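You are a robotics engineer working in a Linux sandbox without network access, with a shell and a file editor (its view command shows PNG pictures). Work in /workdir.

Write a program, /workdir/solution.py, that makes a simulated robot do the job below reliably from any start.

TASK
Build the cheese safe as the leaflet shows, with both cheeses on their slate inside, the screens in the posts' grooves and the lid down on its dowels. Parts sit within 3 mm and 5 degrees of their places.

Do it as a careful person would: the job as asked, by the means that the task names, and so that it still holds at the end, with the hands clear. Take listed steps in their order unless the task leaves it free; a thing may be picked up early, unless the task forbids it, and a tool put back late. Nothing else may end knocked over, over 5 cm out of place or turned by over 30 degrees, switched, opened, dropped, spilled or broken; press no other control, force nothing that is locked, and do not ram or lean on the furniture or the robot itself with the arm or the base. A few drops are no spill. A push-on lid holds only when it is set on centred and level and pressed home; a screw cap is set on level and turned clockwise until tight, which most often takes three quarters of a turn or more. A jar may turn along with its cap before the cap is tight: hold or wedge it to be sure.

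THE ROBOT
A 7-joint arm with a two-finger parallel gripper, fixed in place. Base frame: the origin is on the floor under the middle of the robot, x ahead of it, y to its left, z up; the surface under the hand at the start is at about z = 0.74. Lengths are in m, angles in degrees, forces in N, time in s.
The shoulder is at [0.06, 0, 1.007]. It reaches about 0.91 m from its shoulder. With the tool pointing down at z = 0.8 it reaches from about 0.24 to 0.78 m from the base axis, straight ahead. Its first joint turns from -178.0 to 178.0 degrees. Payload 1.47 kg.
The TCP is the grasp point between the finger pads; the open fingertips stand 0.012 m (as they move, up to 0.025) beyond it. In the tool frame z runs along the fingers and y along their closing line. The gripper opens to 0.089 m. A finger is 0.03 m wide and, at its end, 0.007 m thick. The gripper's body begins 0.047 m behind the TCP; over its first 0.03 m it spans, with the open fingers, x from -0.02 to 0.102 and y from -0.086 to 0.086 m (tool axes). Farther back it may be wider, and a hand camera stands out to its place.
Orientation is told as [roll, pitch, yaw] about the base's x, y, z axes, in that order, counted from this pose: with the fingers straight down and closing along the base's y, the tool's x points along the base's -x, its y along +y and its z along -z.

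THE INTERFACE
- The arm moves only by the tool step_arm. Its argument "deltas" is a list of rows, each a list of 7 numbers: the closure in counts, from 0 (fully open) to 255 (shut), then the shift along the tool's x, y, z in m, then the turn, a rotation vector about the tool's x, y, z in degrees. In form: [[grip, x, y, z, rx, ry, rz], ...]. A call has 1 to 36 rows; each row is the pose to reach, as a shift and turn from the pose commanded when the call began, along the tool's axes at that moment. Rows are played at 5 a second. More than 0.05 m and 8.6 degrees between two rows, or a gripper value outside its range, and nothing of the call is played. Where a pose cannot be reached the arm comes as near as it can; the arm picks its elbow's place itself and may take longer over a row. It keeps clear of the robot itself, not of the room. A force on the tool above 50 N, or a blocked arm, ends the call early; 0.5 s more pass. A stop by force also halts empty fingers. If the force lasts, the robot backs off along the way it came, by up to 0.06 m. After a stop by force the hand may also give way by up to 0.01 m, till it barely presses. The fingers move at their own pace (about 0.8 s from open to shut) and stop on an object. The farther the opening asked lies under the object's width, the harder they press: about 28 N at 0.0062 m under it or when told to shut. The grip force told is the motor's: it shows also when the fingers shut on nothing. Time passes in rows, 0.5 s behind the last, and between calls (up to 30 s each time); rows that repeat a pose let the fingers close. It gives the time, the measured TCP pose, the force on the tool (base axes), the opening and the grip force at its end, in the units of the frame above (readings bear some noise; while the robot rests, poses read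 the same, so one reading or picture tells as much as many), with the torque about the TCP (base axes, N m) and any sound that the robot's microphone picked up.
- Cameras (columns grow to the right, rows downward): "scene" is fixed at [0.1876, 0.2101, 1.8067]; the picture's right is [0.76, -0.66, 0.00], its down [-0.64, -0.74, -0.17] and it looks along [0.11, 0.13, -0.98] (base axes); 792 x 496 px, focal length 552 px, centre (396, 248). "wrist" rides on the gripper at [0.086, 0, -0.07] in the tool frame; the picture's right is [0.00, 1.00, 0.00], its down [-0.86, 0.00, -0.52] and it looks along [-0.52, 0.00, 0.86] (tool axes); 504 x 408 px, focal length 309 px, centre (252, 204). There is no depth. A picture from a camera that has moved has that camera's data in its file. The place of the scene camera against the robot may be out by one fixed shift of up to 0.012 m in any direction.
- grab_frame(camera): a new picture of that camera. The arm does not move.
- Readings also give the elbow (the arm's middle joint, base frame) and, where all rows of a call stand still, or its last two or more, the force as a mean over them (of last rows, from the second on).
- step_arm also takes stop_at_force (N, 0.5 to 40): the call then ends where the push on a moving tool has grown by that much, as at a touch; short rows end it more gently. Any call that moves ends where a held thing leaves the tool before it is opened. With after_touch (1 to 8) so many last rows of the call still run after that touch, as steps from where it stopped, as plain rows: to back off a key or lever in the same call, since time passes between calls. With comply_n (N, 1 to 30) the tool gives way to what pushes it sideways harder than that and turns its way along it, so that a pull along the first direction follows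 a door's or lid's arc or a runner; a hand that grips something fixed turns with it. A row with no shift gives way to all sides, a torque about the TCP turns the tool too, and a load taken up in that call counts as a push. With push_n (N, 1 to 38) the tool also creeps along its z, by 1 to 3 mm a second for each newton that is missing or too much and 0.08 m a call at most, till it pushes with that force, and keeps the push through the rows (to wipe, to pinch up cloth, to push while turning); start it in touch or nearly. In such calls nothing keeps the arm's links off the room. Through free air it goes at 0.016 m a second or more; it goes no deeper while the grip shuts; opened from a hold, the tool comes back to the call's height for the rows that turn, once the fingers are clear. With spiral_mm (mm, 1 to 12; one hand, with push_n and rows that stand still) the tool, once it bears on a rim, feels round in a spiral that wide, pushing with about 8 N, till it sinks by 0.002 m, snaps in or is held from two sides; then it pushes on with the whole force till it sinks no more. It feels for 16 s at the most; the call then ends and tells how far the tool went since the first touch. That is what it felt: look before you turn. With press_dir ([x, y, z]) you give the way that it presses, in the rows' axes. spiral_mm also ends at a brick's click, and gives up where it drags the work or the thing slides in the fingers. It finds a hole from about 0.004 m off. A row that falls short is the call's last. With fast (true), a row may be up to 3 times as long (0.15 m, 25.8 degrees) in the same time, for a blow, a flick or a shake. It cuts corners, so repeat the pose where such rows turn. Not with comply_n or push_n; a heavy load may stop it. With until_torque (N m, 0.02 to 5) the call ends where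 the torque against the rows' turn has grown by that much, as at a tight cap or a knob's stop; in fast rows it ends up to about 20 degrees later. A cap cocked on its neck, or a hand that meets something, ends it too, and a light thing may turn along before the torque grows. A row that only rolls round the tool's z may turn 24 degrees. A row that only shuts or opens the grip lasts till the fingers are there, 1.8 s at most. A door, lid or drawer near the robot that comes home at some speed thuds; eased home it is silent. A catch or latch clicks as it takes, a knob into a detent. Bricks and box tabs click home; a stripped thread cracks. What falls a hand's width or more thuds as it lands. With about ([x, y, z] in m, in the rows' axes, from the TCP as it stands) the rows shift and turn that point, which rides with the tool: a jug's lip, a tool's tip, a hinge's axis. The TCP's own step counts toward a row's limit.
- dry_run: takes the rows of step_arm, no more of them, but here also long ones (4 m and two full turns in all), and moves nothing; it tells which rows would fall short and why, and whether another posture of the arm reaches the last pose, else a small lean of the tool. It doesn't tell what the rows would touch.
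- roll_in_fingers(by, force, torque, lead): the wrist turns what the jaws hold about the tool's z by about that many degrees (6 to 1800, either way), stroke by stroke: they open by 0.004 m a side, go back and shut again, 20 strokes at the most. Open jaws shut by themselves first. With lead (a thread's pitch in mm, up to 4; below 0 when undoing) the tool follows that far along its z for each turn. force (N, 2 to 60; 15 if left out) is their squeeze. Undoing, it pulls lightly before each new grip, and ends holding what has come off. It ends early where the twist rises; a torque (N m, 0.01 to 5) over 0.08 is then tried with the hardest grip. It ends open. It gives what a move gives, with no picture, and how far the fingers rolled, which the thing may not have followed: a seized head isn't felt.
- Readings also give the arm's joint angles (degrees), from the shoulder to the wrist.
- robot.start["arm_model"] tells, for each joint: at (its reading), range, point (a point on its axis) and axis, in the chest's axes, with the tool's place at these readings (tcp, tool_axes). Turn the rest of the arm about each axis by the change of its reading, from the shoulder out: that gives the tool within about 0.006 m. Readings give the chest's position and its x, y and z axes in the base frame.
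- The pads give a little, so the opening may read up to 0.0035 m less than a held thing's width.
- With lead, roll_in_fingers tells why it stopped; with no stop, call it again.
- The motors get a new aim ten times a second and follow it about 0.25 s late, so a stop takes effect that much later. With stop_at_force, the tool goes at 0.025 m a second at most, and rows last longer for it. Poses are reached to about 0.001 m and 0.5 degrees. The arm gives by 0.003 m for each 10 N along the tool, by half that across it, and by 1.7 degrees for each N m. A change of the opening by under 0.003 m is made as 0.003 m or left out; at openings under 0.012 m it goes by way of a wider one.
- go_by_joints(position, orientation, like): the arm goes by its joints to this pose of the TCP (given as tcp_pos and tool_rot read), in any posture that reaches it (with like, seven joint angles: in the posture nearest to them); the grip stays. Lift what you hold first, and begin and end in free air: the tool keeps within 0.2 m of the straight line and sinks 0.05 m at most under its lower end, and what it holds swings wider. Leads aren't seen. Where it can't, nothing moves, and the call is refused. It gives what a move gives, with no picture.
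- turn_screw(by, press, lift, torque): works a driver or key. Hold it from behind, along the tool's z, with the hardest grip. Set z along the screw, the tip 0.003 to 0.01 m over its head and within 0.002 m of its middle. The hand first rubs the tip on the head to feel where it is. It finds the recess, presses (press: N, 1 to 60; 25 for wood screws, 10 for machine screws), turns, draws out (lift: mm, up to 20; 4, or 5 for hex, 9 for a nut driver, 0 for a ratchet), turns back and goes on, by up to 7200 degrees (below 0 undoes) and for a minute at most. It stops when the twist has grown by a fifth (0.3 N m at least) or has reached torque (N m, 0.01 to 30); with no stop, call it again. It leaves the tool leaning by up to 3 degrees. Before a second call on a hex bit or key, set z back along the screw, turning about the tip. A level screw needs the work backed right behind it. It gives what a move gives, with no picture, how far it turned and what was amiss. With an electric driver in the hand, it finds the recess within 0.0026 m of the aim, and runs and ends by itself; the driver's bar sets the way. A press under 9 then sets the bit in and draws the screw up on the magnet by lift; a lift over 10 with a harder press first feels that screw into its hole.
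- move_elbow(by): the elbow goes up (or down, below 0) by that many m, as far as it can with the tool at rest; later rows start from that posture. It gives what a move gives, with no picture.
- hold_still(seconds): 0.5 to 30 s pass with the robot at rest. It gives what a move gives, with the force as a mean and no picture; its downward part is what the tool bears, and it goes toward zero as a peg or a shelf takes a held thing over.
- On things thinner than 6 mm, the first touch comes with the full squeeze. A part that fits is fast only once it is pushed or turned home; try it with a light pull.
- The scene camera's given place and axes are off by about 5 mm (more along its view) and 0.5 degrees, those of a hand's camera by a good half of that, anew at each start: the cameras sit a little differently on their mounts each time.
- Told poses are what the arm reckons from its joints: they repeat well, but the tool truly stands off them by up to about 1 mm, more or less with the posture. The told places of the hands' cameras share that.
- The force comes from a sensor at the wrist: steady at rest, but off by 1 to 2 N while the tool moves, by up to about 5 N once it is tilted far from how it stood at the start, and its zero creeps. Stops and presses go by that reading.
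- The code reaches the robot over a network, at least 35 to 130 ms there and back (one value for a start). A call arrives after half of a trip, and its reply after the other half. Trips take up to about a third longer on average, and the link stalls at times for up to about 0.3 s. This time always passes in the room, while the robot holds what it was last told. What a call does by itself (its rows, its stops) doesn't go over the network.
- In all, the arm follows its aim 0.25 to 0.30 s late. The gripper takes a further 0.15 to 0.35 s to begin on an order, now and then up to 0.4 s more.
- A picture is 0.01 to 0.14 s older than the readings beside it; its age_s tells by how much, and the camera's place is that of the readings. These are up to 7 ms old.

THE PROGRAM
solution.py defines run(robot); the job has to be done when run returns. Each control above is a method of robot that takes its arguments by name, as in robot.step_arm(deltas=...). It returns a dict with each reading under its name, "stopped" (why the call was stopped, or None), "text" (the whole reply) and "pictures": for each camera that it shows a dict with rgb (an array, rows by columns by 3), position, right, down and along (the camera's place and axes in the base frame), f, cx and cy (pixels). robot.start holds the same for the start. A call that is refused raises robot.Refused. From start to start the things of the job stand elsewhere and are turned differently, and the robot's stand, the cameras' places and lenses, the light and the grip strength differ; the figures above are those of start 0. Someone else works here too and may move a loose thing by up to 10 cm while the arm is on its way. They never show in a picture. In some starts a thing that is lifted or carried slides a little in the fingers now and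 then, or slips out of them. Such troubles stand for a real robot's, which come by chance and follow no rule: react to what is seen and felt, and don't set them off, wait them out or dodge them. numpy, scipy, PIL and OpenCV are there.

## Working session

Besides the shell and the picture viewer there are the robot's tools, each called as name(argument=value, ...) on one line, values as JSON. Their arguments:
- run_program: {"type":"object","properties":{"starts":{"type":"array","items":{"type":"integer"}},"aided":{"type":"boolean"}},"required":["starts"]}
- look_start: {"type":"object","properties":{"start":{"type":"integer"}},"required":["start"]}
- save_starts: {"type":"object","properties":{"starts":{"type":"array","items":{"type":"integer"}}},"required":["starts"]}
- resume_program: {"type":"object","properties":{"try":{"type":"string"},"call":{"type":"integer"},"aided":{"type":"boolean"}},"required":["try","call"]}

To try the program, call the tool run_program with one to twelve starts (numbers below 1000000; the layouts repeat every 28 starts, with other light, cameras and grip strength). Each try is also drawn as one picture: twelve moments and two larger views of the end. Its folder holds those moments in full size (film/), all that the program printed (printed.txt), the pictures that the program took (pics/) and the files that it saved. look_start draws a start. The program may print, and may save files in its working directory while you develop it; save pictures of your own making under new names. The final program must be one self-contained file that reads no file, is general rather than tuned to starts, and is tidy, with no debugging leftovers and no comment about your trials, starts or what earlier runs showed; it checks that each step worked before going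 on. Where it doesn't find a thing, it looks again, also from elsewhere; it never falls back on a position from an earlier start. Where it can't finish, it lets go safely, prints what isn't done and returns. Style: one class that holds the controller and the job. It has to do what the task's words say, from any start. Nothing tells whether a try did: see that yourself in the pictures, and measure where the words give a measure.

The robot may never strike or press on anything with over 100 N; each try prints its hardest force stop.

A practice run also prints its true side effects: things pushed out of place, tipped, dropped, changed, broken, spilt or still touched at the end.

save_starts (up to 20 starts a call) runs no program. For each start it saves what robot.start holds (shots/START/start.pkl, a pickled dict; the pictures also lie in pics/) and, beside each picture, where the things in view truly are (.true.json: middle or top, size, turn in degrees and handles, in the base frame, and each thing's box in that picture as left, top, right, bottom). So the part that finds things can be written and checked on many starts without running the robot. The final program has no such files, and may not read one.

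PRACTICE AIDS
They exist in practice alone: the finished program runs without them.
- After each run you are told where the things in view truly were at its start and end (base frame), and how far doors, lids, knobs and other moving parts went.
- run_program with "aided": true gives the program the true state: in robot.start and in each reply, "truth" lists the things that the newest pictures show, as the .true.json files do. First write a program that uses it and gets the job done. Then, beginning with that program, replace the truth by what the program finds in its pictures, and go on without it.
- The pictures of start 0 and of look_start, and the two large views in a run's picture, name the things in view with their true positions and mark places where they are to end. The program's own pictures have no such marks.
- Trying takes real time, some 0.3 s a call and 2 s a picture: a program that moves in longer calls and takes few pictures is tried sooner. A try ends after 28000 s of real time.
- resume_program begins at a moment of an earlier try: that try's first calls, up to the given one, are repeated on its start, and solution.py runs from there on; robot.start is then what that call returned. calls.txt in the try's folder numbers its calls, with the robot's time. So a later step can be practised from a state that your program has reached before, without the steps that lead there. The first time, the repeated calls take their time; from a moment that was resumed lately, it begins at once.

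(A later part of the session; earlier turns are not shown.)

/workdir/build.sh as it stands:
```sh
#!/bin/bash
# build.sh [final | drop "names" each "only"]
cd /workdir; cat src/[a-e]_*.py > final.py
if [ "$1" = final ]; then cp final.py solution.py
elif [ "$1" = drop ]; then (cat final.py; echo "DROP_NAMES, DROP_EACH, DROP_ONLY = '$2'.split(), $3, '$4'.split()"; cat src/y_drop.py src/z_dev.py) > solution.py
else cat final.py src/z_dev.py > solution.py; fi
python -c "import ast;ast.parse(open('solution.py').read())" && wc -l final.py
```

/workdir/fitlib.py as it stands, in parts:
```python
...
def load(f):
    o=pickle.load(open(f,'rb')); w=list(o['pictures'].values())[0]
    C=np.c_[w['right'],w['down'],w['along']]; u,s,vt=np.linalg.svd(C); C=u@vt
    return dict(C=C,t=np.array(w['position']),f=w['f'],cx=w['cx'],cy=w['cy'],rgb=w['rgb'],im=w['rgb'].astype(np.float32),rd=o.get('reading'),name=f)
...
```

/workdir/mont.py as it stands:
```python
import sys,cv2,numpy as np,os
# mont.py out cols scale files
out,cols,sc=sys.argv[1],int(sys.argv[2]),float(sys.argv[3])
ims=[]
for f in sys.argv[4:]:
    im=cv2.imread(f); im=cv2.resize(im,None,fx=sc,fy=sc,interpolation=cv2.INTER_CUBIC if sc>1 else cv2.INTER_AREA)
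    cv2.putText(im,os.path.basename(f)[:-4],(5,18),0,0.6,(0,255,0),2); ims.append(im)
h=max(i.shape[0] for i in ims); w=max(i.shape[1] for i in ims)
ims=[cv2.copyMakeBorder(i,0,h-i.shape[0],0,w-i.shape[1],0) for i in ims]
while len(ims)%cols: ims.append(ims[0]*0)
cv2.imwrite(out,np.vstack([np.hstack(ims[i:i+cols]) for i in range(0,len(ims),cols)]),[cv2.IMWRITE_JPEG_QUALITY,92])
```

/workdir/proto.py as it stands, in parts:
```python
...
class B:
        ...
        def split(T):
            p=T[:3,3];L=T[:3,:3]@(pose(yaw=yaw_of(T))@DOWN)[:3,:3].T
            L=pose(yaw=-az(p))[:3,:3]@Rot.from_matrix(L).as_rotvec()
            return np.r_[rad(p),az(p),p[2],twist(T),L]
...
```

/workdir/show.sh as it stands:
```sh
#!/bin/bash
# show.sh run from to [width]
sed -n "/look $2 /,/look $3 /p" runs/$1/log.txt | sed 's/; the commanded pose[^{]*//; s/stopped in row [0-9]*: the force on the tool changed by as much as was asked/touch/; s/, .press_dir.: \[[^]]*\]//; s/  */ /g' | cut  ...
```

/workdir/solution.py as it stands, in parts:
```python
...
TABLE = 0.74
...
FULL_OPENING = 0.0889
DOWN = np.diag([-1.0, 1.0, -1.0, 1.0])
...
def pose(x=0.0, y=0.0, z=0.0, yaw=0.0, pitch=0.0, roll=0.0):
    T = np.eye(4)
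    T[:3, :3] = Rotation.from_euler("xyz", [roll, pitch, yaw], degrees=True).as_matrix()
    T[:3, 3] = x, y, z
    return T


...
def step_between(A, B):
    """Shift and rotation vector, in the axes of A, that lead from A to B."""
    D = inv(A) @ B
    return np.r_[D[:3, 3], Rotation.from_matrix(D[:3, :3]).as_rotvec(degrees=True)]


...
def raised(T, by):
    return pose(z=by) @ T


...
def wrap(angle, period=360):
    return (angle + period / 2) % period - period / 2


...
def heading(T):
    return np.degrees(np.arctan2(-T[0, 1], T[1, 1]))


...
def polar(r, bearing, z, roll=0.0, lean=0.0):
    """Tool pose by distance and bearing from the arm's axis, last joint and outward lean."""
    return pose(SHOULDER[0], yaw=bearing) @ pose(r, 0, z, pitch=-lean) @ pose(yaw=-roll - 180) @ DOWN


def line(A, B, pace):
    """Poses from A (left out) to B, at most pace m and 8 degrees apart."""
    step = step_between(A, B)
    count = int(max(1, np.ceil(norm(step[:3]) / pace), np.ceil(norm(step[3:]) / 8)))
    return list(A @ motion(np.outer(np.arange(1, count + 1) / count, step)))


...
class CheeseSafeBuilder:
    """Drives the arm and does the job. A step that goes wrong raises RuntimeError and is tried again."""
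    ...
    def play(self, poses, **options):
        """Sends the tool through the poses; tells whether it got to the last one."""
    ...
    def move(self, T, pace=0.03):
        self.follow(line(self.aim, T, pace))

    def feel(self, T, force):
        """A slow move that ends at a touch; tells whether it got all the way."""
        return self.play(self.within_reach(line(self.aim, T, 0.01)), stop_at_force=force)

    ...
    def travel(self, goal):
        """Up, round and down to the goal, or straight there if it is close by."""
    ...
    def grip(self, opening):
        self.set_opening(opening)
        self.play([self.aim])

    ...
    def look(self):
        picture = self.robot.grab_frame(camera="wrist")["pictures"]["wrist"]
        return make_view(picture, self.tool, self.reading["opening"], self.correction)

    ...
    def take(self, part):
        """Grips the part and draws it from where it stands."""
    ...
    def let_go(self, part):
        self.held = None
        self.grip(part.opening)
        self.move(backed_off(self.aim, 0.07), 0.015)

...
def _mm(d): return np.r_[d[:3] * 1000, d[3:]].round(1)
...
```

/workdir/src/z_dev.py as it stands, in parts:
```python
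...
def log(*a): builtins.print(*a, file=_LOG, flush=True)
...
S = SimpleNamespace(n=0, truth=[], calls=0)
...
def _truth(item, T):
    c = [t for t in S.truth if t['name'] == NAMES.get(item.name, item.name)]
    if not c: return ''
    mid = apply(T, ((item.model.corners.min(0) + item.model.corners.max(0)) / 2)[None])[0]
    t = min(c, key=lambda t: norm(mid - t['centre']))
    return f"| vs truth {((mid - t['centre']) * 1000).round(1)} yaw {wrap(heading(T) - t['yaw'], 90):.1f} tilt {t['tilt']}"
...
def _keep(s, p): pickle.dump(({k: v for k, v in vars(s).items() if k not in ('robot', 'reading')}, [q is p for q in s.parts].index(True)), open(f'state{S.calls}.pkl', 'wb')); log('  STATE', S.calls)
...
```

```bash
cd /workdir && grep "elbow\|unwind" runs/030_start14/log.txt; sed -n '/STATE/,$p' runs/030_start14/log.txt | cut -c1-170 | sed 's/; the commanded pose[^{]*//'
```

```text
  unwind [ 91. -39. -58. 113. -33.] -> [ 73. -16.  17. 119.   7.]
  elbow [ 26. -16. -21. 119.  -9.] -> [ 26. -16. -21. 120.  -9.]
  elbow [ 11. -18. -34. 119. -16.] -> [-24. -15.  -3. 119.  -1.]
  elbow [ 20.  20.  38.  95. -13.] -> [43. 17. 10. 95. -3.]
  elbow [ 21.  22.  45. 102. -17.] -> [ 32.  19.  32. 102. -11.]
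  elbow [ 68.  44.  25.  71. -19.] -> [78. 42. 10. 72. -7.]
  STATE 116
  >> find short screen
  look 35 call 118 t=249.1 z=1.110 r=0.484 tw=-0 tilt=28 J3=19 open=0.0888 gf=0.1
  look 36 call 120 t=253.3 z=0.980 r=0.516 tw=-92 tilt=0 J3=20 open=0.0888 gf=0.1
  look 37 call 124 t=261.8 z=0.980 r=0.516 tw=92 tilt=0 J3=5 open=0.0888 gf=0.2
    match short screen q=0.29 moved [-2.  -0.6 -0.1  0.1 -0.  -0.1] | vs truth [-32.8 -24.6  -0.4] yaw -0.3 tilt 0
    match short screen q=0.23 moved [ 1.   0.5 -0.1 -0.2  0.  -0.2] | vs truth [230.7  16.   19.6] yaw -41.7 tilt 0
    match short screen q=0.93 moved [ 1.2  0.9  0.   0.   0.  -0.6] | vs truth [-0.3 -0.7 -0.4] yaw -0.1 tilt 0
    discover short screen True ([0.205, 0.524, 0.74], -105, 0, '| vs truth [-0.3 -0.7 -0.4] yaw -0.1 tilt 0')
  grasp at [  0.   0. 102.] tilt 12 skew 0 lean 12 effort 2.22 seat 0.15 stretch 0.529
  look 38 call 126 t=268.7 z=0.912 r=0.544 tw=-0 tilt=12 J3=13 open=0.0215 gf=0.2
    match short screen q=0.83 moved [-0.3  0.1  0.   0.   0.  -0.1] | vs truth [-0.2 -0.5 -0.3] yaw -0.1 tilt 0
  grip 0.0000 -> 0.0056 23.8 F [-0.8, -0.3, 0.3]
LIFTED 0.0056
  look 39 call 131 t=275.8 z=0.868 r=0.544 tw=-0 tilt=12 J3=14 open=0.0056 gf=23.5
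  look 40 call 133 t=277.8 z=0.968 r=0.544 tw=-0 tilt=12 J3=15 open=0.0056 gf=23.3
HIGH 0.0056 | vs truth [-0.6 -0.3  0. ] yaw -0.0 tilt 0
  look 41 call 135 t=280.4 z=0.968 r=0.545 tw=59 tilt=12 J3=7 open=0.0056 gf=23.7
TURNED 0.0056 | vs truth [-0.2 -0.2 -0.6] yaw -1.3 tilt 12
```

```bash
cd /workdir && cat >> src/z_dev.py <<'E'
def _restore(robot, path):
    b = CheeseSafeBuilder(robot); old, k = pickle.load(open(path, 'rb'))
    new = {id(o): n for o, n in zip(old['things'], b.things)}
    for o, n in zip(old['things'], b.things):
        for a in ('pose', 'home', 'seats', 'seat', 'lost'):
            if hasattr(o, a): setattr(n, a, getattr(o, a))
        n.carrier = new.get(id(o.carrier))
    b.posts = [new[id(p)] for p in old['posts']]
    for a in ('correction', 'calibrated', 'closure', 'in_hand'): setattr(b, a, old[a])
    b.held = new.get(id(old['held'])); S.calls = int(path.split('state')[1][:-4])
    return b, b.parts[k]
E
cat > x_bar.py <<'E'

def run(robot):
    b, s = _restore(robot, '/workdir/runs/030_start14/state116.pkl')
    b.take(s)
    T = polar(0.50, 62, TABLE + 0.006, 90, 45) @ pose(z=-0.1023)
    b.travel(T); b.let_go(s); s.lost = True
    _keep(b, s)
    b.take(s)
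    log('LIFTED', b.reading['opening']); b.look()
    b.move(raised(b.aim, 0.16)); b.look(); log('HIGH', b.reading['opening'], _truth(s, s.pose))
    b.move(b.aim @ pose(yaw=40)); b.look(); log('TURNED', b.reading['opening'], _truth(s, s.pose))
E
./build.sh && cat x_bar.py >> solution.py
```

```text
1386 final.py
```

resume_program(try="030_start14", call=116, aided=true)

```text
start 14: the program crashed; ended at 325 s after 32 calls; force stops 0; side effects: safe short is still touched; picture: runs/031_start14/film.png
truly, at the start (base frame, m): cheese safe base middle [0.366, 0.494, 0.75], turned 33.0 degrees; grooved post middle [-0.084, 0.595, 0.818], turned -40.0 degrees; grooved post middle [-0.04, 0.557, 0.818], turned -40.0 degrees; grooved post middle [0.004, 0.52, 0.818], turned -40.0 degrees; grooved post middle [0.048, 0.482, 0.818], turned -40.0 degrees; short screen middle [0.131, 0.651, 0.805], turned -51.0 degrees; short screen middle [0.162, 0.676, 0.805], turned -51.0 degrees; long screen middle [0.193, 0.701, 0.805], turned -51.0 degrees; long screen middle [0.225, 0.726, 0.805], turned -51.0 degrees; cheese slate middle [0.407, 0.152, 0.775], turned -35.0 degrees; round cheese middle [0.548, 0.084, 0.755], turned 26.0 degrees; square cheese middle [0.512, 0.207, 0.753], turned 174.0 degrees; cheese safe lid middle [0.607, 0.311, 0.762], turned -44.0 degrees
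truly, at the end (base frame, m): cheese safe base middle [0.366, 0.494, 0.75], turned 33.0 degrees; grooved post middle [0.314, 0.272, 0.752], turned 41.0 degrees; grooved post middle [0.259, 0.501, 0.818], turned -57.0 degrees; grooved post middle [0.473, 0.486, 0.818], turned -56.0 degrees; grooved post middle [0.401, 0.595, 0.818], turned -146.0 degrees; short screen middle [0.27, 0.347, 0.755], turned 126.0 degrees; short screen middle [0.162, 0.676, 0.805], turned -51.0 degrees; long screen middle [0.193, 0.701, 0.805], turned -51.0 degrees; long screen middle [0.225, 0.726, 0.805], turned -51.0 degrees; cheese slate middle [0.407, 0.152, 0.775], turned -35.0 degrees; round cheese middle [0.548, 0.084, 0.755], turned 26.0 degrees; square cheese middle [0.512, 0.207, 0.753], turned 174.0 degrees; cheese safe lid middle [0.607, 0.311, 0.762], turned -44.0 degrees; post holder middle [-0.018, 0.538, 0.75], turned -40.0 degrees; screen holder middle [0.178, 0.688, 0.754], turned -51.0 degrees; cheese safe leaflet middle [0.579, 0.656, 0.873], turned -38.0 degrees
Traceback (most recent call last):
  File "solution.py", line 1467, in run
    b.take(s)
    ~~~~~~^^^
  File "solution.py", line 1132, in take
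    self.close_on(part, part.pose @ grasp @ skew @ inv(grasp))
    ~~~~~~~~~~~~~^^^^^^^^^^^^^^^^^^^^^^^^^^^^^^^^^^^^^^^^^^^^^
  File "solution.py", line 1145, in close_on
    raise RuntimeError("the fingers didn't get it")
RuntimeError: the fingers didn't get it
```

```bash
cd /workdir && d=$(ls -d runs/031*); echo $d; sed -n '/STATE/,$p' $d/log.txt | cut -c1-170 | sed 's/; the commanded pose[^{]*//'
```

```text
runs/031_start14
  STATE 134
  >> find short screen
  elbow [ 94.  -6. -30. 179.   5.] -> [ 94.  -6. -30. 179.   5.]
  look 5 call 138 t=294.9 z=1.102 r=0.460 tw=0 tilt=28 J3=12 open=0.0888 gf=0.1
  look 6 call 140 t=299.1 z=0.971 r=0.494 tw=-92 tilt=0 J3=9 open=0.0888 gf=0.0
  look 7 call 143 t=306.4 z=0.972 r=0.493 tw=92 tilt=0 J3=-1 open=0.0888 gf=0.0
    match short screen q=0.46 moved [ 0.8 -0.5 -0.  -0.5  0.   0.1] | vs truth [-30.5 -26.3  -0.4] yaw -0.0 tilt 0
    match short screen q=0.22 moved [ 0.2 -0.3  0.   0.1 -0.  -0.1] | vs truth [168.  190.   63.7] yaw 0.4 tilt 100
    match short screen q=0.33 moved [-3.6 -1.6  0.   0.   0.  89.2] | vs truth [-6.6 18.5 43.6] yaw -18.2 tilt 100
    match short screen q=0.41 moved [-10.5   4.7   0.    0.    0.    4.1] | vs truth [ 7.6 19.7 43.6] yaw -14.6 tilt 100
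    match short screen q=0.31 moved [ 4.6  1.1  0.   0.   0.  86.4] | vs truth [ 2.2 21.3 43.6] yaw -24.1 tilt 100
    match short screen q=0.39 moved [-3.8  7.8  0.1 51.1 -5.9 90.5] | vs truth [-19.6  32.7  23.6] yaw -27.6 tilt 100
    match short screen q=0.40 moved [ 4.8 -2.2  0.5 -1.3 -0.  -0.2] | vs truth [-17.6  36.2  26.4] yaw -28.7 tilt 100
    match short screen q=0.45 moved [ -7.3  -0.5  -3.1 -31.8 -25.7  24.4] | vs truth [-3.2 26.  22.8] yaw -11.4 tilt 100
    match short screen q=0.48 moved [-0.1  0.1 -0.1 -1.   0.2  0.2] | vs truth [-3.  25.2 22.1] yaw -11.7 tilt 100
    match short screen q=0.39 moved [ -0.4   6.4   0.   -6.5   1.6 -25.1] | vs truth [-17.1 -22.5  39.7] yaw 29.2 tilt 100
    match short screen q=0.37 moved [ 2.  -0.1  0.9 -2.5  1.5 -4.3] | vs truth [-16.7 -26.8  40.2] yaw 24.8 tilt 100
    match short screen q=0.95 moved [-5.6  4.7  0.9  9.8  0.1 -0. ] | vs truth [-0.8 -0.5  0.7] yaw -0.1 tilt 100
    match short screen q=0.95 moved [ 0. -0.  0.  0. -0. -0.] | vs truth [-0.8 -0.5  0.8] yaw -0.2 tilt 100
    discover short screen True ([0.221, 0.32, 0.744], -57, 80, '| vs truth [-0.8 -0.5  0.8] yaw -0.2 tilt 100')
  grasp at [ 50. -23.  57.] tilt 90 skew 0 lean 10 effort 0.01 seat 160.10 stretch 0.270
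  look 8 call 145 t=319.4 z=0.838 r=0.383 tw=20 tilt=10 J3=-7 open=0.0215 gf=0.1
    match short screen q=0.86 moved [-0.1 -0.3  0.8  0.4  0.1 -0. ] | vs truth [-0.2 -0.1  1.6] yaw -0.3 tilt 100
  stop stopped in row 6: the force on the tool changed by as much as was asked{'stop_at_forc
  grip 0.0000 -> 0.0 20.1 F [-0.5, 0.1, 1.5]
```

```bash
cd /workdir && grep -A3 "look 8 " runs/031_start14/log.txt | tail -2 | cut -c80-300; ls runs/031_start14/film; python - <<'E'
import cv2
im=cv2.imread('runs/031_start14/film.png');a=im[600:1000,700:1210];b=cv2.imread('runs/031_start14/L008.png')[:400]
import numpy as np
cv2.imwrite('v/m.jpg',cv2.resize(np.hstack([b,a]),None,fx=1.3,fy=1.3,interpolation=cv2.INTER_CUBIC))
E
```

```text
 the commanded pose now lies on the row's line, as far along as the tool got {'stop_at_force': 5} short [ 0.2 -0.2  2.  -0.  -0.2 -0.1] F [-1.0, -0.1, 1.3] open 0.0215 t 323.4 call 147

00_0s.png
01_18s.png
02_39s.png
03_78s.png
04_102s.png
05_127s.png
06_144s.png
07_170s.png
08_205s.png
09_241s.png
10_284s.png
11_325s.png
```

View /workdir/v/m.jpg

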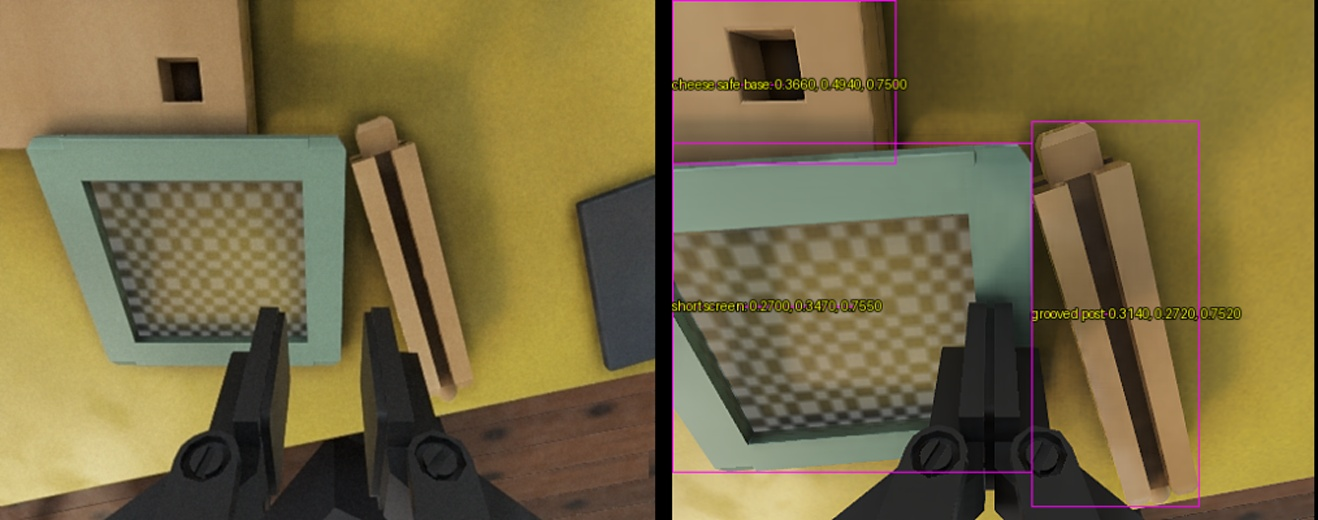

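```bash
cd /workdir && tail -2 runs/031_start14/calls.txt; cat > x_bar.py <<'E'

def run(robot):
    b, s = _restore(robot, '/workdir/runs/031_start14/state134.pkl')
    b.closure = 255
    A = b.aim
    def touch(T, name):
        b.move(T @ pose(z=-0.008)); b.play(line(b.aim, T @ pose(z=0.012), 0.001), stop_at_force=3)
        log(name, _mm(step_between(A, b.tool)), b.reading['force']); b.move(T @ pose(z=-0.008))
    touch(A, 'BAR'); touch(A @ pose(0, -0.025), 'MESH'); touch(A @ pose(0, -0.05), 'MESH2'); touch(A @ pose(0, -0.1), 'BAR2')
    B = A @ pose(0, -0.1)
    for extra in (0, 0.002):
        b.grip(0.026); b.move(B @ pose(z=-0.008)); b.feel(B @ pose(z=0.012), 5); log('DOWN', _mm(step_between(A, b.tool)), b.reading['force'])
        b.move(b.aim @ pose(z=extra)); b.look()
        b.grip(0); b.look()
        if b.reading['opening'] > 0.01: break
        b.move(B @ pose(z=-0.008))
    b.move(raised(b.aim, 0.03), 0.01); b.look(); log('HIGH', b.reading['opening'], [t for t in S.truth if 'short' in t['name']])
E
./build.sh && cat x_bar.py >> solution.py
```

```text
147 323.4 s step_arm
148 324.6 s step_arm
1386 final.py
```

resume_program(try="031_start14", call=148, aided=true)

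```text
start 14: the program crashed; ended at 352 s after 20 calls; force stops 0; side effects: none; picture: runs/032_start14/film.png
truly, at the start (base frame, m): cheese safe base middle [0.366, 0.494, 0.75], turned 33.0 degrees; grooved post middle [-0.084, 0.595, 0.818], turned -40.0 degrees; grooved post middle [-0.04, 0.557, 0.818], turned -40.0 degrees; grooved post middle [0.004, 0.52, 0.818], turned -40.0 degrees; grooved post middle [0.048, 0.482, 0.818], turned -40.0 degrees; short screen middle [0.131, 0.651, 0.805], turned -51.0 degrees; short screen middle [0.162, 0.676, 0.805], turned -51.0 degrees; long screen middle [0.193, 0.701, 0.805], turned -51.0 degrees; long screen middle [0.225, 0.726, 0.805], turned -51.0 degrees; cheese slate middle [0.407, 0.152, 0.775], turned -35.0 degrees; round cheese middle [0.548, 0.084, 0.755], turned 26.0 degrees; square cheese middle [0.512, 0.207, 0.753], turned 174.0 degrees; cheese safe lid middle [0.607, 0.311, 0.762], turned -44.0 degrees
truly, at the end (base frame, m): cheese safe base middle [0.366, 0.494, 0.75], turned 33.0 degrees; grooved post middle [0.259, 0.501, 0.818], turned -57.0 degrees; grooved post middle [0.473, 0.486, 0.818], turned -56.0 degrees; grooved post middle [0.401, 0.595, 0.818], turned -146.0 degrees; short screen middle [0.268, 0.35, 0.753], turned 124.0 degrees; short screen middle [0.162, 0.676, 0.805], turned -51.0 degrees; long screen middle [0.193, 0.701, 0.805], turned -51.0 degrees; long screen middle [0.225, 0.726, 0.805], turned -51.0 degrees; cheese slate middle [0.407, 0.152, 0.775], turned -35.0 degrees; round cheese middle [0.548, 0.084, 0.755], turned 26.0 degrees; square cheese middle [0.512, 0.207, 0.753], turned 174.0 degrees; cheese safe lid middle [0.607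, 0.311, 0.762], turned -44.0 degrees; post holder middle [-0.018, 0.538, 0.75], turned -40.0 degrees; screen holder middle [0.178, 0.688, 0.754], turned -51.0 degrees; cheese safe leaflet middle [0.579, 0.656, 0.873], turned -38.0 degrees
Traceback (most recent call last):
  File "solution.py", line 1475, in run
    b.move(B @ pose(z=-0.008))
    ~~~~~~^^^^^^^^^^^^^^^^^^^^
  File "solution.py", line 806, in move
    self.follow(line(self.aim, T, pace))
    ~~~~~~~~~~~^^^^^^^^^^^^^^^^^^^^^^^^^
  File "solution.py", line 803, in follow
    raise RuntimeError(f"the arm was stopped ({self.reading['stopped'] or 'out of reach'})")
RuntimeError: the arm was stopped (stopped in row 2: the held thing left the tool; the commanded pose is now the measured one)
```

```bash
cd /workdir && d=$(ls -d runs/032*); grep -v "^  stop" $d/log.txt | cut -c1-220; python mont.py v/m.jpg 3 0.9 $d/L001.png $d/L002.png $d/L003.png
```

```text
BAR [ 0.1 -0.2 -0.3  0.  -0.1 -0. ] [-1.3, -0.2, 0.8]
MESH [ -0.  -24.6   1.1   0.   -0.1  -0. ] [-1.0, -0.4, 0.7]
MESH2 [  0.5 -50.3   0.9   0.   -0.1  -0. ] [-1.1, -0.4, 0.4]
BAR2 [ -0.  -99.2  -1.1   0.1   0.3   0.1] [-0.9, -0.2, -0.1]
  grip 0.0260 -> 0.0261 0.0 F [-0.7, -0.1, -0.4]
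DOWN [   0.6 -101.     0.4   -0.    -0.2    0.1] [-0.9, -0.2, 0.3]
  look 1 call 151 t=348.9 z=0.779 r=0.429 tw=33 tilt=10 J3=0 open=0.0261 gf=0.0
  grip 0.0000 -> 0.0 18.8 F [-0.7, -0.9, 2.4]
  look 2 call 153 t=350.5 z=0.780 r=0.429 tw=33 tilt=10 J3=0 open=0.0 gf=18.8[ WARN:0@0.021] global loadsave.cpp:275 findDecoder imread_('runs/032_start14/L003.png'): can't open/read file: check file path/integrity
Traceback (most recent call last):
  File "/workdir/mont.py", line 6, in <module>
    im=cv2.imread(f); im=cv2.resize(im,None,fx=sc,fy=sc,interpolation=cv2.INTER_CUBIC if sc>1 else cv2.INTER_AREA)
                         ~~~~~~~~~~^^^^^^^^^^^^^^^^^^^^^^^^^^^^^^^^^^^^^^^^^^^^^^^^^^^^^^^^^^^^^^^^^^^^^^^^^^^^^^^
cv2.error: OpenCV(4.12.0) /io/opencv/modules/imgproc/src/resize.cpp:4208: error: (-215:Assertion failed) !ssize.empty() in function 'resize'
```

View /workdir/v/m.jpg

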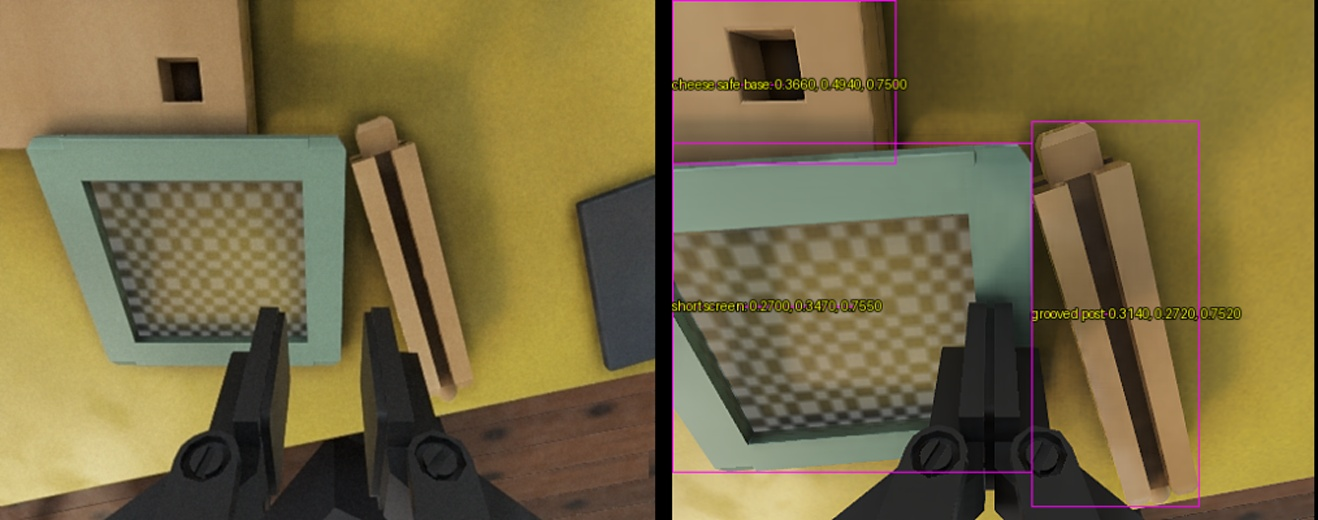

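```bash
cd /workdir && cat > x_bar.py <<'E'

def run(robot):
    b, s = _restore(robot, '/workdir/runs/031_start14/state134.pkl')
    b.closure = 255
    A = b.aim
    def go(T, pace=0.01):
        for _ in range(3):
            if b.play(line(b.aim, T, pace) + [T]): break
    B = A
    for extra, width in ((0.002, 0.0155), (0.002, 0.0148), (0.002, 0), (0.004, 0.0148), (0.004, 0), (0.001, 0.0148)):
        go(B @ pose(z=-0.008)); b.grip(0.026); b.feel(B @ pose(z=0.012), 3); log('TRY', extra, width, _mm(step_between(A, b.tool)), b.reading['force'])
        C = b.aim; go(C @ pose(z=extra)); log('  preload', b.reading['force'])
        b.grip(width)
        go(raised(C, 0.02), 0.004); b.look(); log('HIGH', b.reading['opening'], [(t['centre'], t['tilt']) for t in S.truth if 'short' in t['name']])
        if b.reading['gripper_force'] > 1 and b.reading['opening'] > 0.01:
            go(raised(C, 0.08), 0.04); b.look(); log('HIGHER', b.reading['opening'], [(t['centre'], t['tilt']) for t in S.truth if 'short' in t['name']])
            go(raised(C, 0.01)); b.feel(C, 3); b.grip(0.026)
E
./build.sh && cat x_bar.py >> solution.py
```

```text
1386 final.py
```

resume_program(try="031_start14", call=148, aided=true)

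```text
start 14: the program ran to its end; ended at 376 s after 43 calls; force stops 0; side effects: none; picture: runs/033_start14/film.png
truly, at the start (base frame, m): cheese safe base middle [0.366, 0.494, 0.75], turned 33.0 degrees; grooved post middle [-0.084, 0.595, 0.818], turned -40.0 degrees; grooved post middle [-0.04, 0.557, 0.818], turned -40.0 degrees; grooved post middle [0.004, 0.52, 0.818], turned -40.0 degrees; grooved post middle [0.048, 0.482, 0.818], turned -40.0 degrees; short screen middle [0.131, 0.651, 0.805], turned -51.0 degrees; short screen middle [0.162, 0.676, 0.805], turned -51.0 degrees; long screen middle [0.193, 0.701, 0.805], turned -51.0 degrees; long screen middle [0.225, 0.726, 0.805], turned -51.0 degrees; cheese slate middle [0.407, 0.152, 0.775], turned -35.0 degrees; round cheese middle [0.548, 0.084, 0.755], turned 26.0 degrees; square cheese middle [0.512, 0.207, 0.753], turned 174.0 degrees; cheese safe lid middle [0.607, 0.311, 0.762], turned -44.0 degrees
truly, at the end (base frame, m): cheese safe base middle [0.366, 0.494, 0.75], turned 33.0 degrees; grooved post middle [0.316, 0.271, 0.752], turned -120.0 degrees; grooved post middle [0.259, 0.501, 0.818], turned -57.0 degrees; grooved post middle [0.473, 0.486, 0.818], turned -56.0 degrees; grooved post middle [0.401, 0.595, 0.818], turned -146.0 degrees; short screen middle [0.274, 0.353, 0.754], turned 124.0 degrees; short screen middle [0.162, 0.676, 0.805], turned -51.0 degrees; long screen middle [0.193, 0.701, 0.805], turned -51.0 degrees; long screen middle [0.225, 0.726, 0.805], turned -51.0 degrees; cheese slate middle [0.407, 0.152, 0.775], turned -35.0 degrees; round cheese middle [0.548, 0.084, 0.755], turned 26.0 degrees; square cheese middle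 [0.512, 0.207, 0.753], turned 174.0 degrees; cheese safe lid middle [0.607, 0.311, 0.762], turned -44.0 degrees; post holder middle [-0.018, 0.538, 0.75], turned -40.0 degrees; screen holder middle [0.178, 0.688, 0.754], turned -51.0 degrees; cheese safe leaflet middle [0.579, 0.656, 0.873], turned -38.0 degrees
```

```bash
cd /workdir && d=$(ls -d runs/033*); grep -v "^  stop\|^  look" $d/log.txt | cut -c1-160
```

```text
  grip 0.0260 -> 0.0261 0.0 F [-0.8, -0.1, -0.1]
TRY 0.002 0.0155 [-0.3  0.  -1.  -0.1 -0.1 -0. ] [-0.8, -0.2, 0.3]
  preload [-2.4, 0.1, 3.4]
  grip 0.0155 -> 0.0158 0.2 F [-0.4, -0.3, 1.1]
HIGH 0.0155 [([0.269, 0.349, 0.753], 101), ([0.162, 0.676, 0.805], 0)]
  grip 0.0260 -> 0.0257 0.0 F [-0.8, -0.1, 0.0]
TRY 0.002 0.0148 [-0.1 -0.5  0.2 -0.1 -0.  -0. ] [-0.6, -0.3, 0.0]
  preload [-1.5, -1.0, 3.3]
  grip 0.0148 -> 0.0149 0.5 F [-2.3, -0.3, 3.9]
HIGH 0.0149 [([0.269, 0.35, 0.753], 101), ([0.162, 0.676, 0.805], 0)]
  grip 0.0260 -> 0.0257 0.1 F [-0.7, -0.2, -0.2]
TRY 0.002 0 [-0.4  0.4  0.4  0.   0.1  0. ] [-0.8, -0.4, 0.1]
  preload [-2.1, -1.7, 4.2]
  grip 0.0000 -> 0.0 20.6 F [-1.5, -0.1, 4.0]
HIGH 0.0 [([0.272, 0.348, 0.754], 101), ([0.162, 0.676, 0.805], 0)]
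  grip 0.0260 -> 0.0261 0.0 F [-0.8, -0.1, -0.3]
TRY 0.004 0.0148 [ 0.2 -0.1  0.5  0.2 -0.3  0. ] [-1.3, -0.8, 1.1]
  preload [-4.2, -3.2, 9.8]
  grip 0.0148 -> 0.0139 3.4 F [-2.8, -2.9, 11.2]
HIGH 0.0129 [([0.271, 0.35, 0.754], 101), ([0.162, 0.676, 0.805], 0)]
  grip 0.0260 -> 0.0261 0.0 F [-0.8, -0.3, -0.2]
TRY 0.004 0 [-0.1 -0.2  0.9 -0.1  0.3  0.1] [-1.0, -0.5, 1.5]
  preload [-5.0, -1.7, 8.5]
  grip 0.0000 -> 0.0 18.9 F [-2.6, -1.1, 8.9]
HIGH 0.0 [([0.274, 0.349, 0.754], 101), ([0.162, 0.676, 0.805], 0)]
  grip 0.0260 -> 0.0261 0.1 F [-0.8, -0.1, 0.0]
TRY 0.001 0.0148 [ 0.1 -0.4  1.1  0.   0.2 -0.1] [-1.1, -0.5, 1.1]
  preload [-1.4, -1.1, 2.6]
  grip 0.0148 -> 0.0152 0.1 F [-1.0, -1.0, 3.2]
HIGH 0.0152 [([0.274, 0.353, 0.754], 101), ([0.162, 0.676, 0.805], 0)]
```

```bash
cd /workdir && cat > x_bar.py <<'E'

def run(robot):
    b, s = _restore(robot, '/workdir/runs/031_start14/state134.pkl')
    b.closure = 255
    A = b.aim
    def go(T, pace=0.01):
        for _ in range(3):
            if b.play(line(b.aim, T, pace) + [T]): break
    def tr(): return min((t for t in S.truth if 'short' in t['name']), key=lambda t: t['centre'][2])
    def say(n): b.look(); log(n, b.reading['opening'], b.reading['gripper_force'], tr()['centre'], tr()['tilt'], tr()['yaw'])
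    go(A @ pose(z=-0.01)); go(A @ pose(-0.02, -0.05, -0.01)); b.feel(A @ pose(-0.02, -0.05, 0.01), 3)
    b.play(line(b.aim, pose(-0.045, -0.005, 0) @ b.aim, 0.003), push_n=4); b.aim = b.tool
    go(raised(b.aim, 0.08)); say('DRAGGED')
    def mid(): return pose(*tr()['centre'][:2], 0.743, heading(b.aim) + wrap(tr()['yaw'] - heading(b.aim), 90)) @ DOWN
    def trial(name, T, first, second, extra, depth=0.003):
        tip = 0.025 - 0.013 * (first / FULL_OPENING) ** 2
        b.grip(first); go(raised(T, tip + 0.012), 0.02); b.feel(raised(T, tip - depth), 3); C = b.aim
        log(name, first, second, extra, 'tip height', round(C[2, 3] - tip - TABLE, 4)); go(raised(C, -extra))
        b.grip(second); go(raised(C, 0.02), 0.004); say('   HIGH')
        if tr()['centre'][2] > 0.748:
            go(raised(C, 0.08), 0.04); say('   HIGHER'); go(raised(C, 0.01)); b.feel(C, 3); b.grip(first); go(raised(C, 0.03)); say('   BACK')
    for w in (0.0135, 0.0122, 0.011): trial('BAR', mid() @ pose(0, -0.05), 0.026, w, 0.002)
    for w in (0.071, 0.073, 0.075): trial('SPREAD', mid(), 0.064, w, 0.003)
    trial('CORNER', mid() @ pose(-0.057, -0.058, yaw=45) @ pose(0.003), 0.05, 0.034, 0, 0.002)
E
./build.sh && cat x_bar.py >> solution.py
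```

```text
1386 final.py
```

resume_program(try="031_start14", call=148, aided=true)

```text
start 14: the program ran to its end; ended at 398 s after 55 calls; force stops 0; side effects: none; picture: runs/034_start14/film.png
truly, at the start (base frame, m): cheese safe base middle [0.366, 0.494, 0.75], turned 33.0 degrees; grooved post middle [-0.084, 0.595, 0.818], turned -40.0 degrees; grooved post middle [-0.04, 0.557, 0.818], turned -40.0 degrees; grooved post middle [0.004, 0.52, 0.818], turned -40.0 degrees; grooved post middle [0.048, 0.482, 0.818], turned -40.0 degrees; short screen middle [0.131, 0.651, 0.805], turned -51.0 degrees; short screen middle [0.162, 0.676, 0.805], turned -51.0 degrees; long screen middle [0.193, 0.701, 0.805], turned -51.0 degrees; long screen middle [0.225, 0.726, 0.805], turned -51.0 degrees; cheese slate middle [0.407, 0.152, 0.775], turned -35.0 degrees; round cheese middle [0.548, 0.084, 0.755], turned 26.0 degrees; square cheese middle [0.512, 0.207, 0.753], turned 174.0 degrees; cheese safe lid middle [0.607, 0.311, 0.762], turned -44.0 degrees
truly, at the end (base frame, m): cheese safe base middle [0.366, 0.494, 0.75], turned 33.0 degrees; grooved post middle [0.314, 0.272, 0.752], turned 41.0 degrees; grooved post middle [0.259, 0.501, 0.818], turned -57.0 degrees; grooved post middle [0.473, 0.486, 0.818], turned -56.0 degrees; grooved post middle [0.401, 0.595, 0.818], turned -146.0 degrees; short screen middle [0.236, 0.339, 0.743], turned 125.0 degrees; short screen middle [0.162, 0.676, 0.805], turned -51.0 degrees; long screen middle [0.193, 0.701, 0.805], turned -51.0 degrees; long screen middle [0.225, 0.726, 0.805], turned -51.0 degrees; cheese slate middle [0.407, 0.152, 0.775], turned -35.0 degrees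; round cheese middle [0.548, 0.084, 0.755], turned 26.0 degrees; square cheese middle [0.512, 0.207, 0.753], turned 174.0 degrees; cheese safe lid middle [0.607, 0.311, 0.762], turned -44.0 degrees; post holder middle [-0.018, 0.538, 0.75], turned -40.0 degrees; screen holder middle [0.178, 0.688, 0.754], turned -51.0 degrees
```

```bash
cd /workdir && d=$(ls -d runs/034*); grep -v "^  stop\|^  look\|^     " $d/log.txt | cut -c1-100
```

```text
DRAGGED 0.0 20.3 [0.234, 0.34, 0.743] 90 125.0
  grip 0.0260 -> 0.0261 0.0 F [-1.0, -0.2, -0.1]
BAR 0.026 0.0135 0.002 tip height 0.0047
  grip 0.0135 -> 0.0135 1.4 F [-1.7, -1.6, 8.0]
   HIGH 0.0132 0.0 [0.235, 0.341, 0.743] 90 124.0
  grip 0.0260 -> 0.0261 0.1 F [-1.0, -0.2, -0.3]
BAR 0.026 0.0122 0.002 tip height 0.0047
  grip 0.0122 -> 0.0125 0.1 F [-1.5, -0.8, 7.6]
   HIGH 0.0125 0.1 [0.234, 0.34, 0.743] 90 124.0
  grip 0.0260 -> 0.0264 0.1 F [-0.8, -0.3, -0.2]
BAR 0.026 0.011 0.002 tip height 0.0049
  grip 0.0110 -> 0.0109 0.0 F [-1.2, -1.0, 7.7]
   HIGH 0.0109 0.1 [0.235, 0.34, 0.743] 90 124.0
  grip 0.0640 -> 0.0644 0.1 F [-0.9, -0.2, -0.2]
SPREAD 0.064 0.071 0.003 tip height 0.0056
  grip 0.0710 -> 0.0713 0.0 F [-0.8, -0.4, -0.3]
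   HIGH 0.0713 0.0 [0.235, 0.34, 0.743] 90 124.0
  grip 0.0640 -> 0.0644 0.1 F [-0.9, -0.2, -0.1]
SPREAD 0.064 0.073 0.003 tip height 0.0054
  grip 0.0730 -> 0.0733 0.0 F [-0.6, -0.1, -0.1]
   HIGH 0.0733 0.1 [0.235, 0.34, 0.743] 90 124.0
  grip 0.0640 -> 0.0644 0.1 F [-0.7, 0.0, -0.4]
SPREAD 0.064 0.075 0.003 tip height 0.0075
  grip 0.0750 -> 0.0752 0.0 F [-0.7, -0.3, -0.2]
   HIGH 0.0752 0.1 [0.235, 0.34, 0.743] 90 124.0
  grip 0.0500 -> 0.0502 0.0 F [-0.6, -0.4, -0.4]
CORNER 0.05 0.034 0 tip height 0.0018
  grip 0.0340 -> 0.0343 1.1 F [-0.8, -2.4, 4.9]
   HIGH 0.0343 0.0 [0.236, 0.339, 0.743] 90 125.0
```

```bash
cd /workdir && ./show.sh 029_start15 78 120 | grep "stop \|grip 0.0000" | cut -c1-110; python mont.py v/m.jpg 3 0.9 runs/029_start15/L077.png runs/029_start15/L079.png runs/029_start15/L094.png
```

```text
 stop touch{'stop_at_force': 5} short [-0.6 0.4 21.4 -0.2 -0. -0.1] F [-0.5, -0.4, -0.9] open 0.0232 t 496.1 c
 stop touch{'stop_at_force': 5} short [-0.3 5.8 53.9 -0.9 0.1 0.1] F [0.4, -0.2, 2.2] open 0.022 t 545.5 call 
 stop touch{'stop_at_force': 5} short [-6.5 -0.3 17. -0.1 0. -0.1] F [-0.7, -1.0, -1.4] open 0.0232 t 604.6 ca
 grip 0.0000 -> 0.0208 27.8 F [-2.9, -4.5, 2.3]
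 grip 0.0000 -> 0.0208 28.0 F [-3.1, -4.5, 2.1]
 stop touch{'stop_at_force': 5} short [-0.3 -0.4 13.6 0.2 -0. 0.3] F [-0.6, -0.5, -0.1] open 0.022 t 776.5 cal
 grip 0.0000 -> 0.0208 27.8 F [-3.1, -4.7, 2.9]
 stop touch{'stop_at_force': 5} short [-2.1 0.4 17.2 0.3 -0.1 0.2] F [-0.5, -0.2, -1.5] open 0.0236 t 879.7 ca
 stop touch{'stop_at_force': 5} short [-2.3 -0.1 31.1 -0.3 -0. 0.7] F [-1.5, -2.7, 3.5] open 0.0224 t 929.3 ca
```

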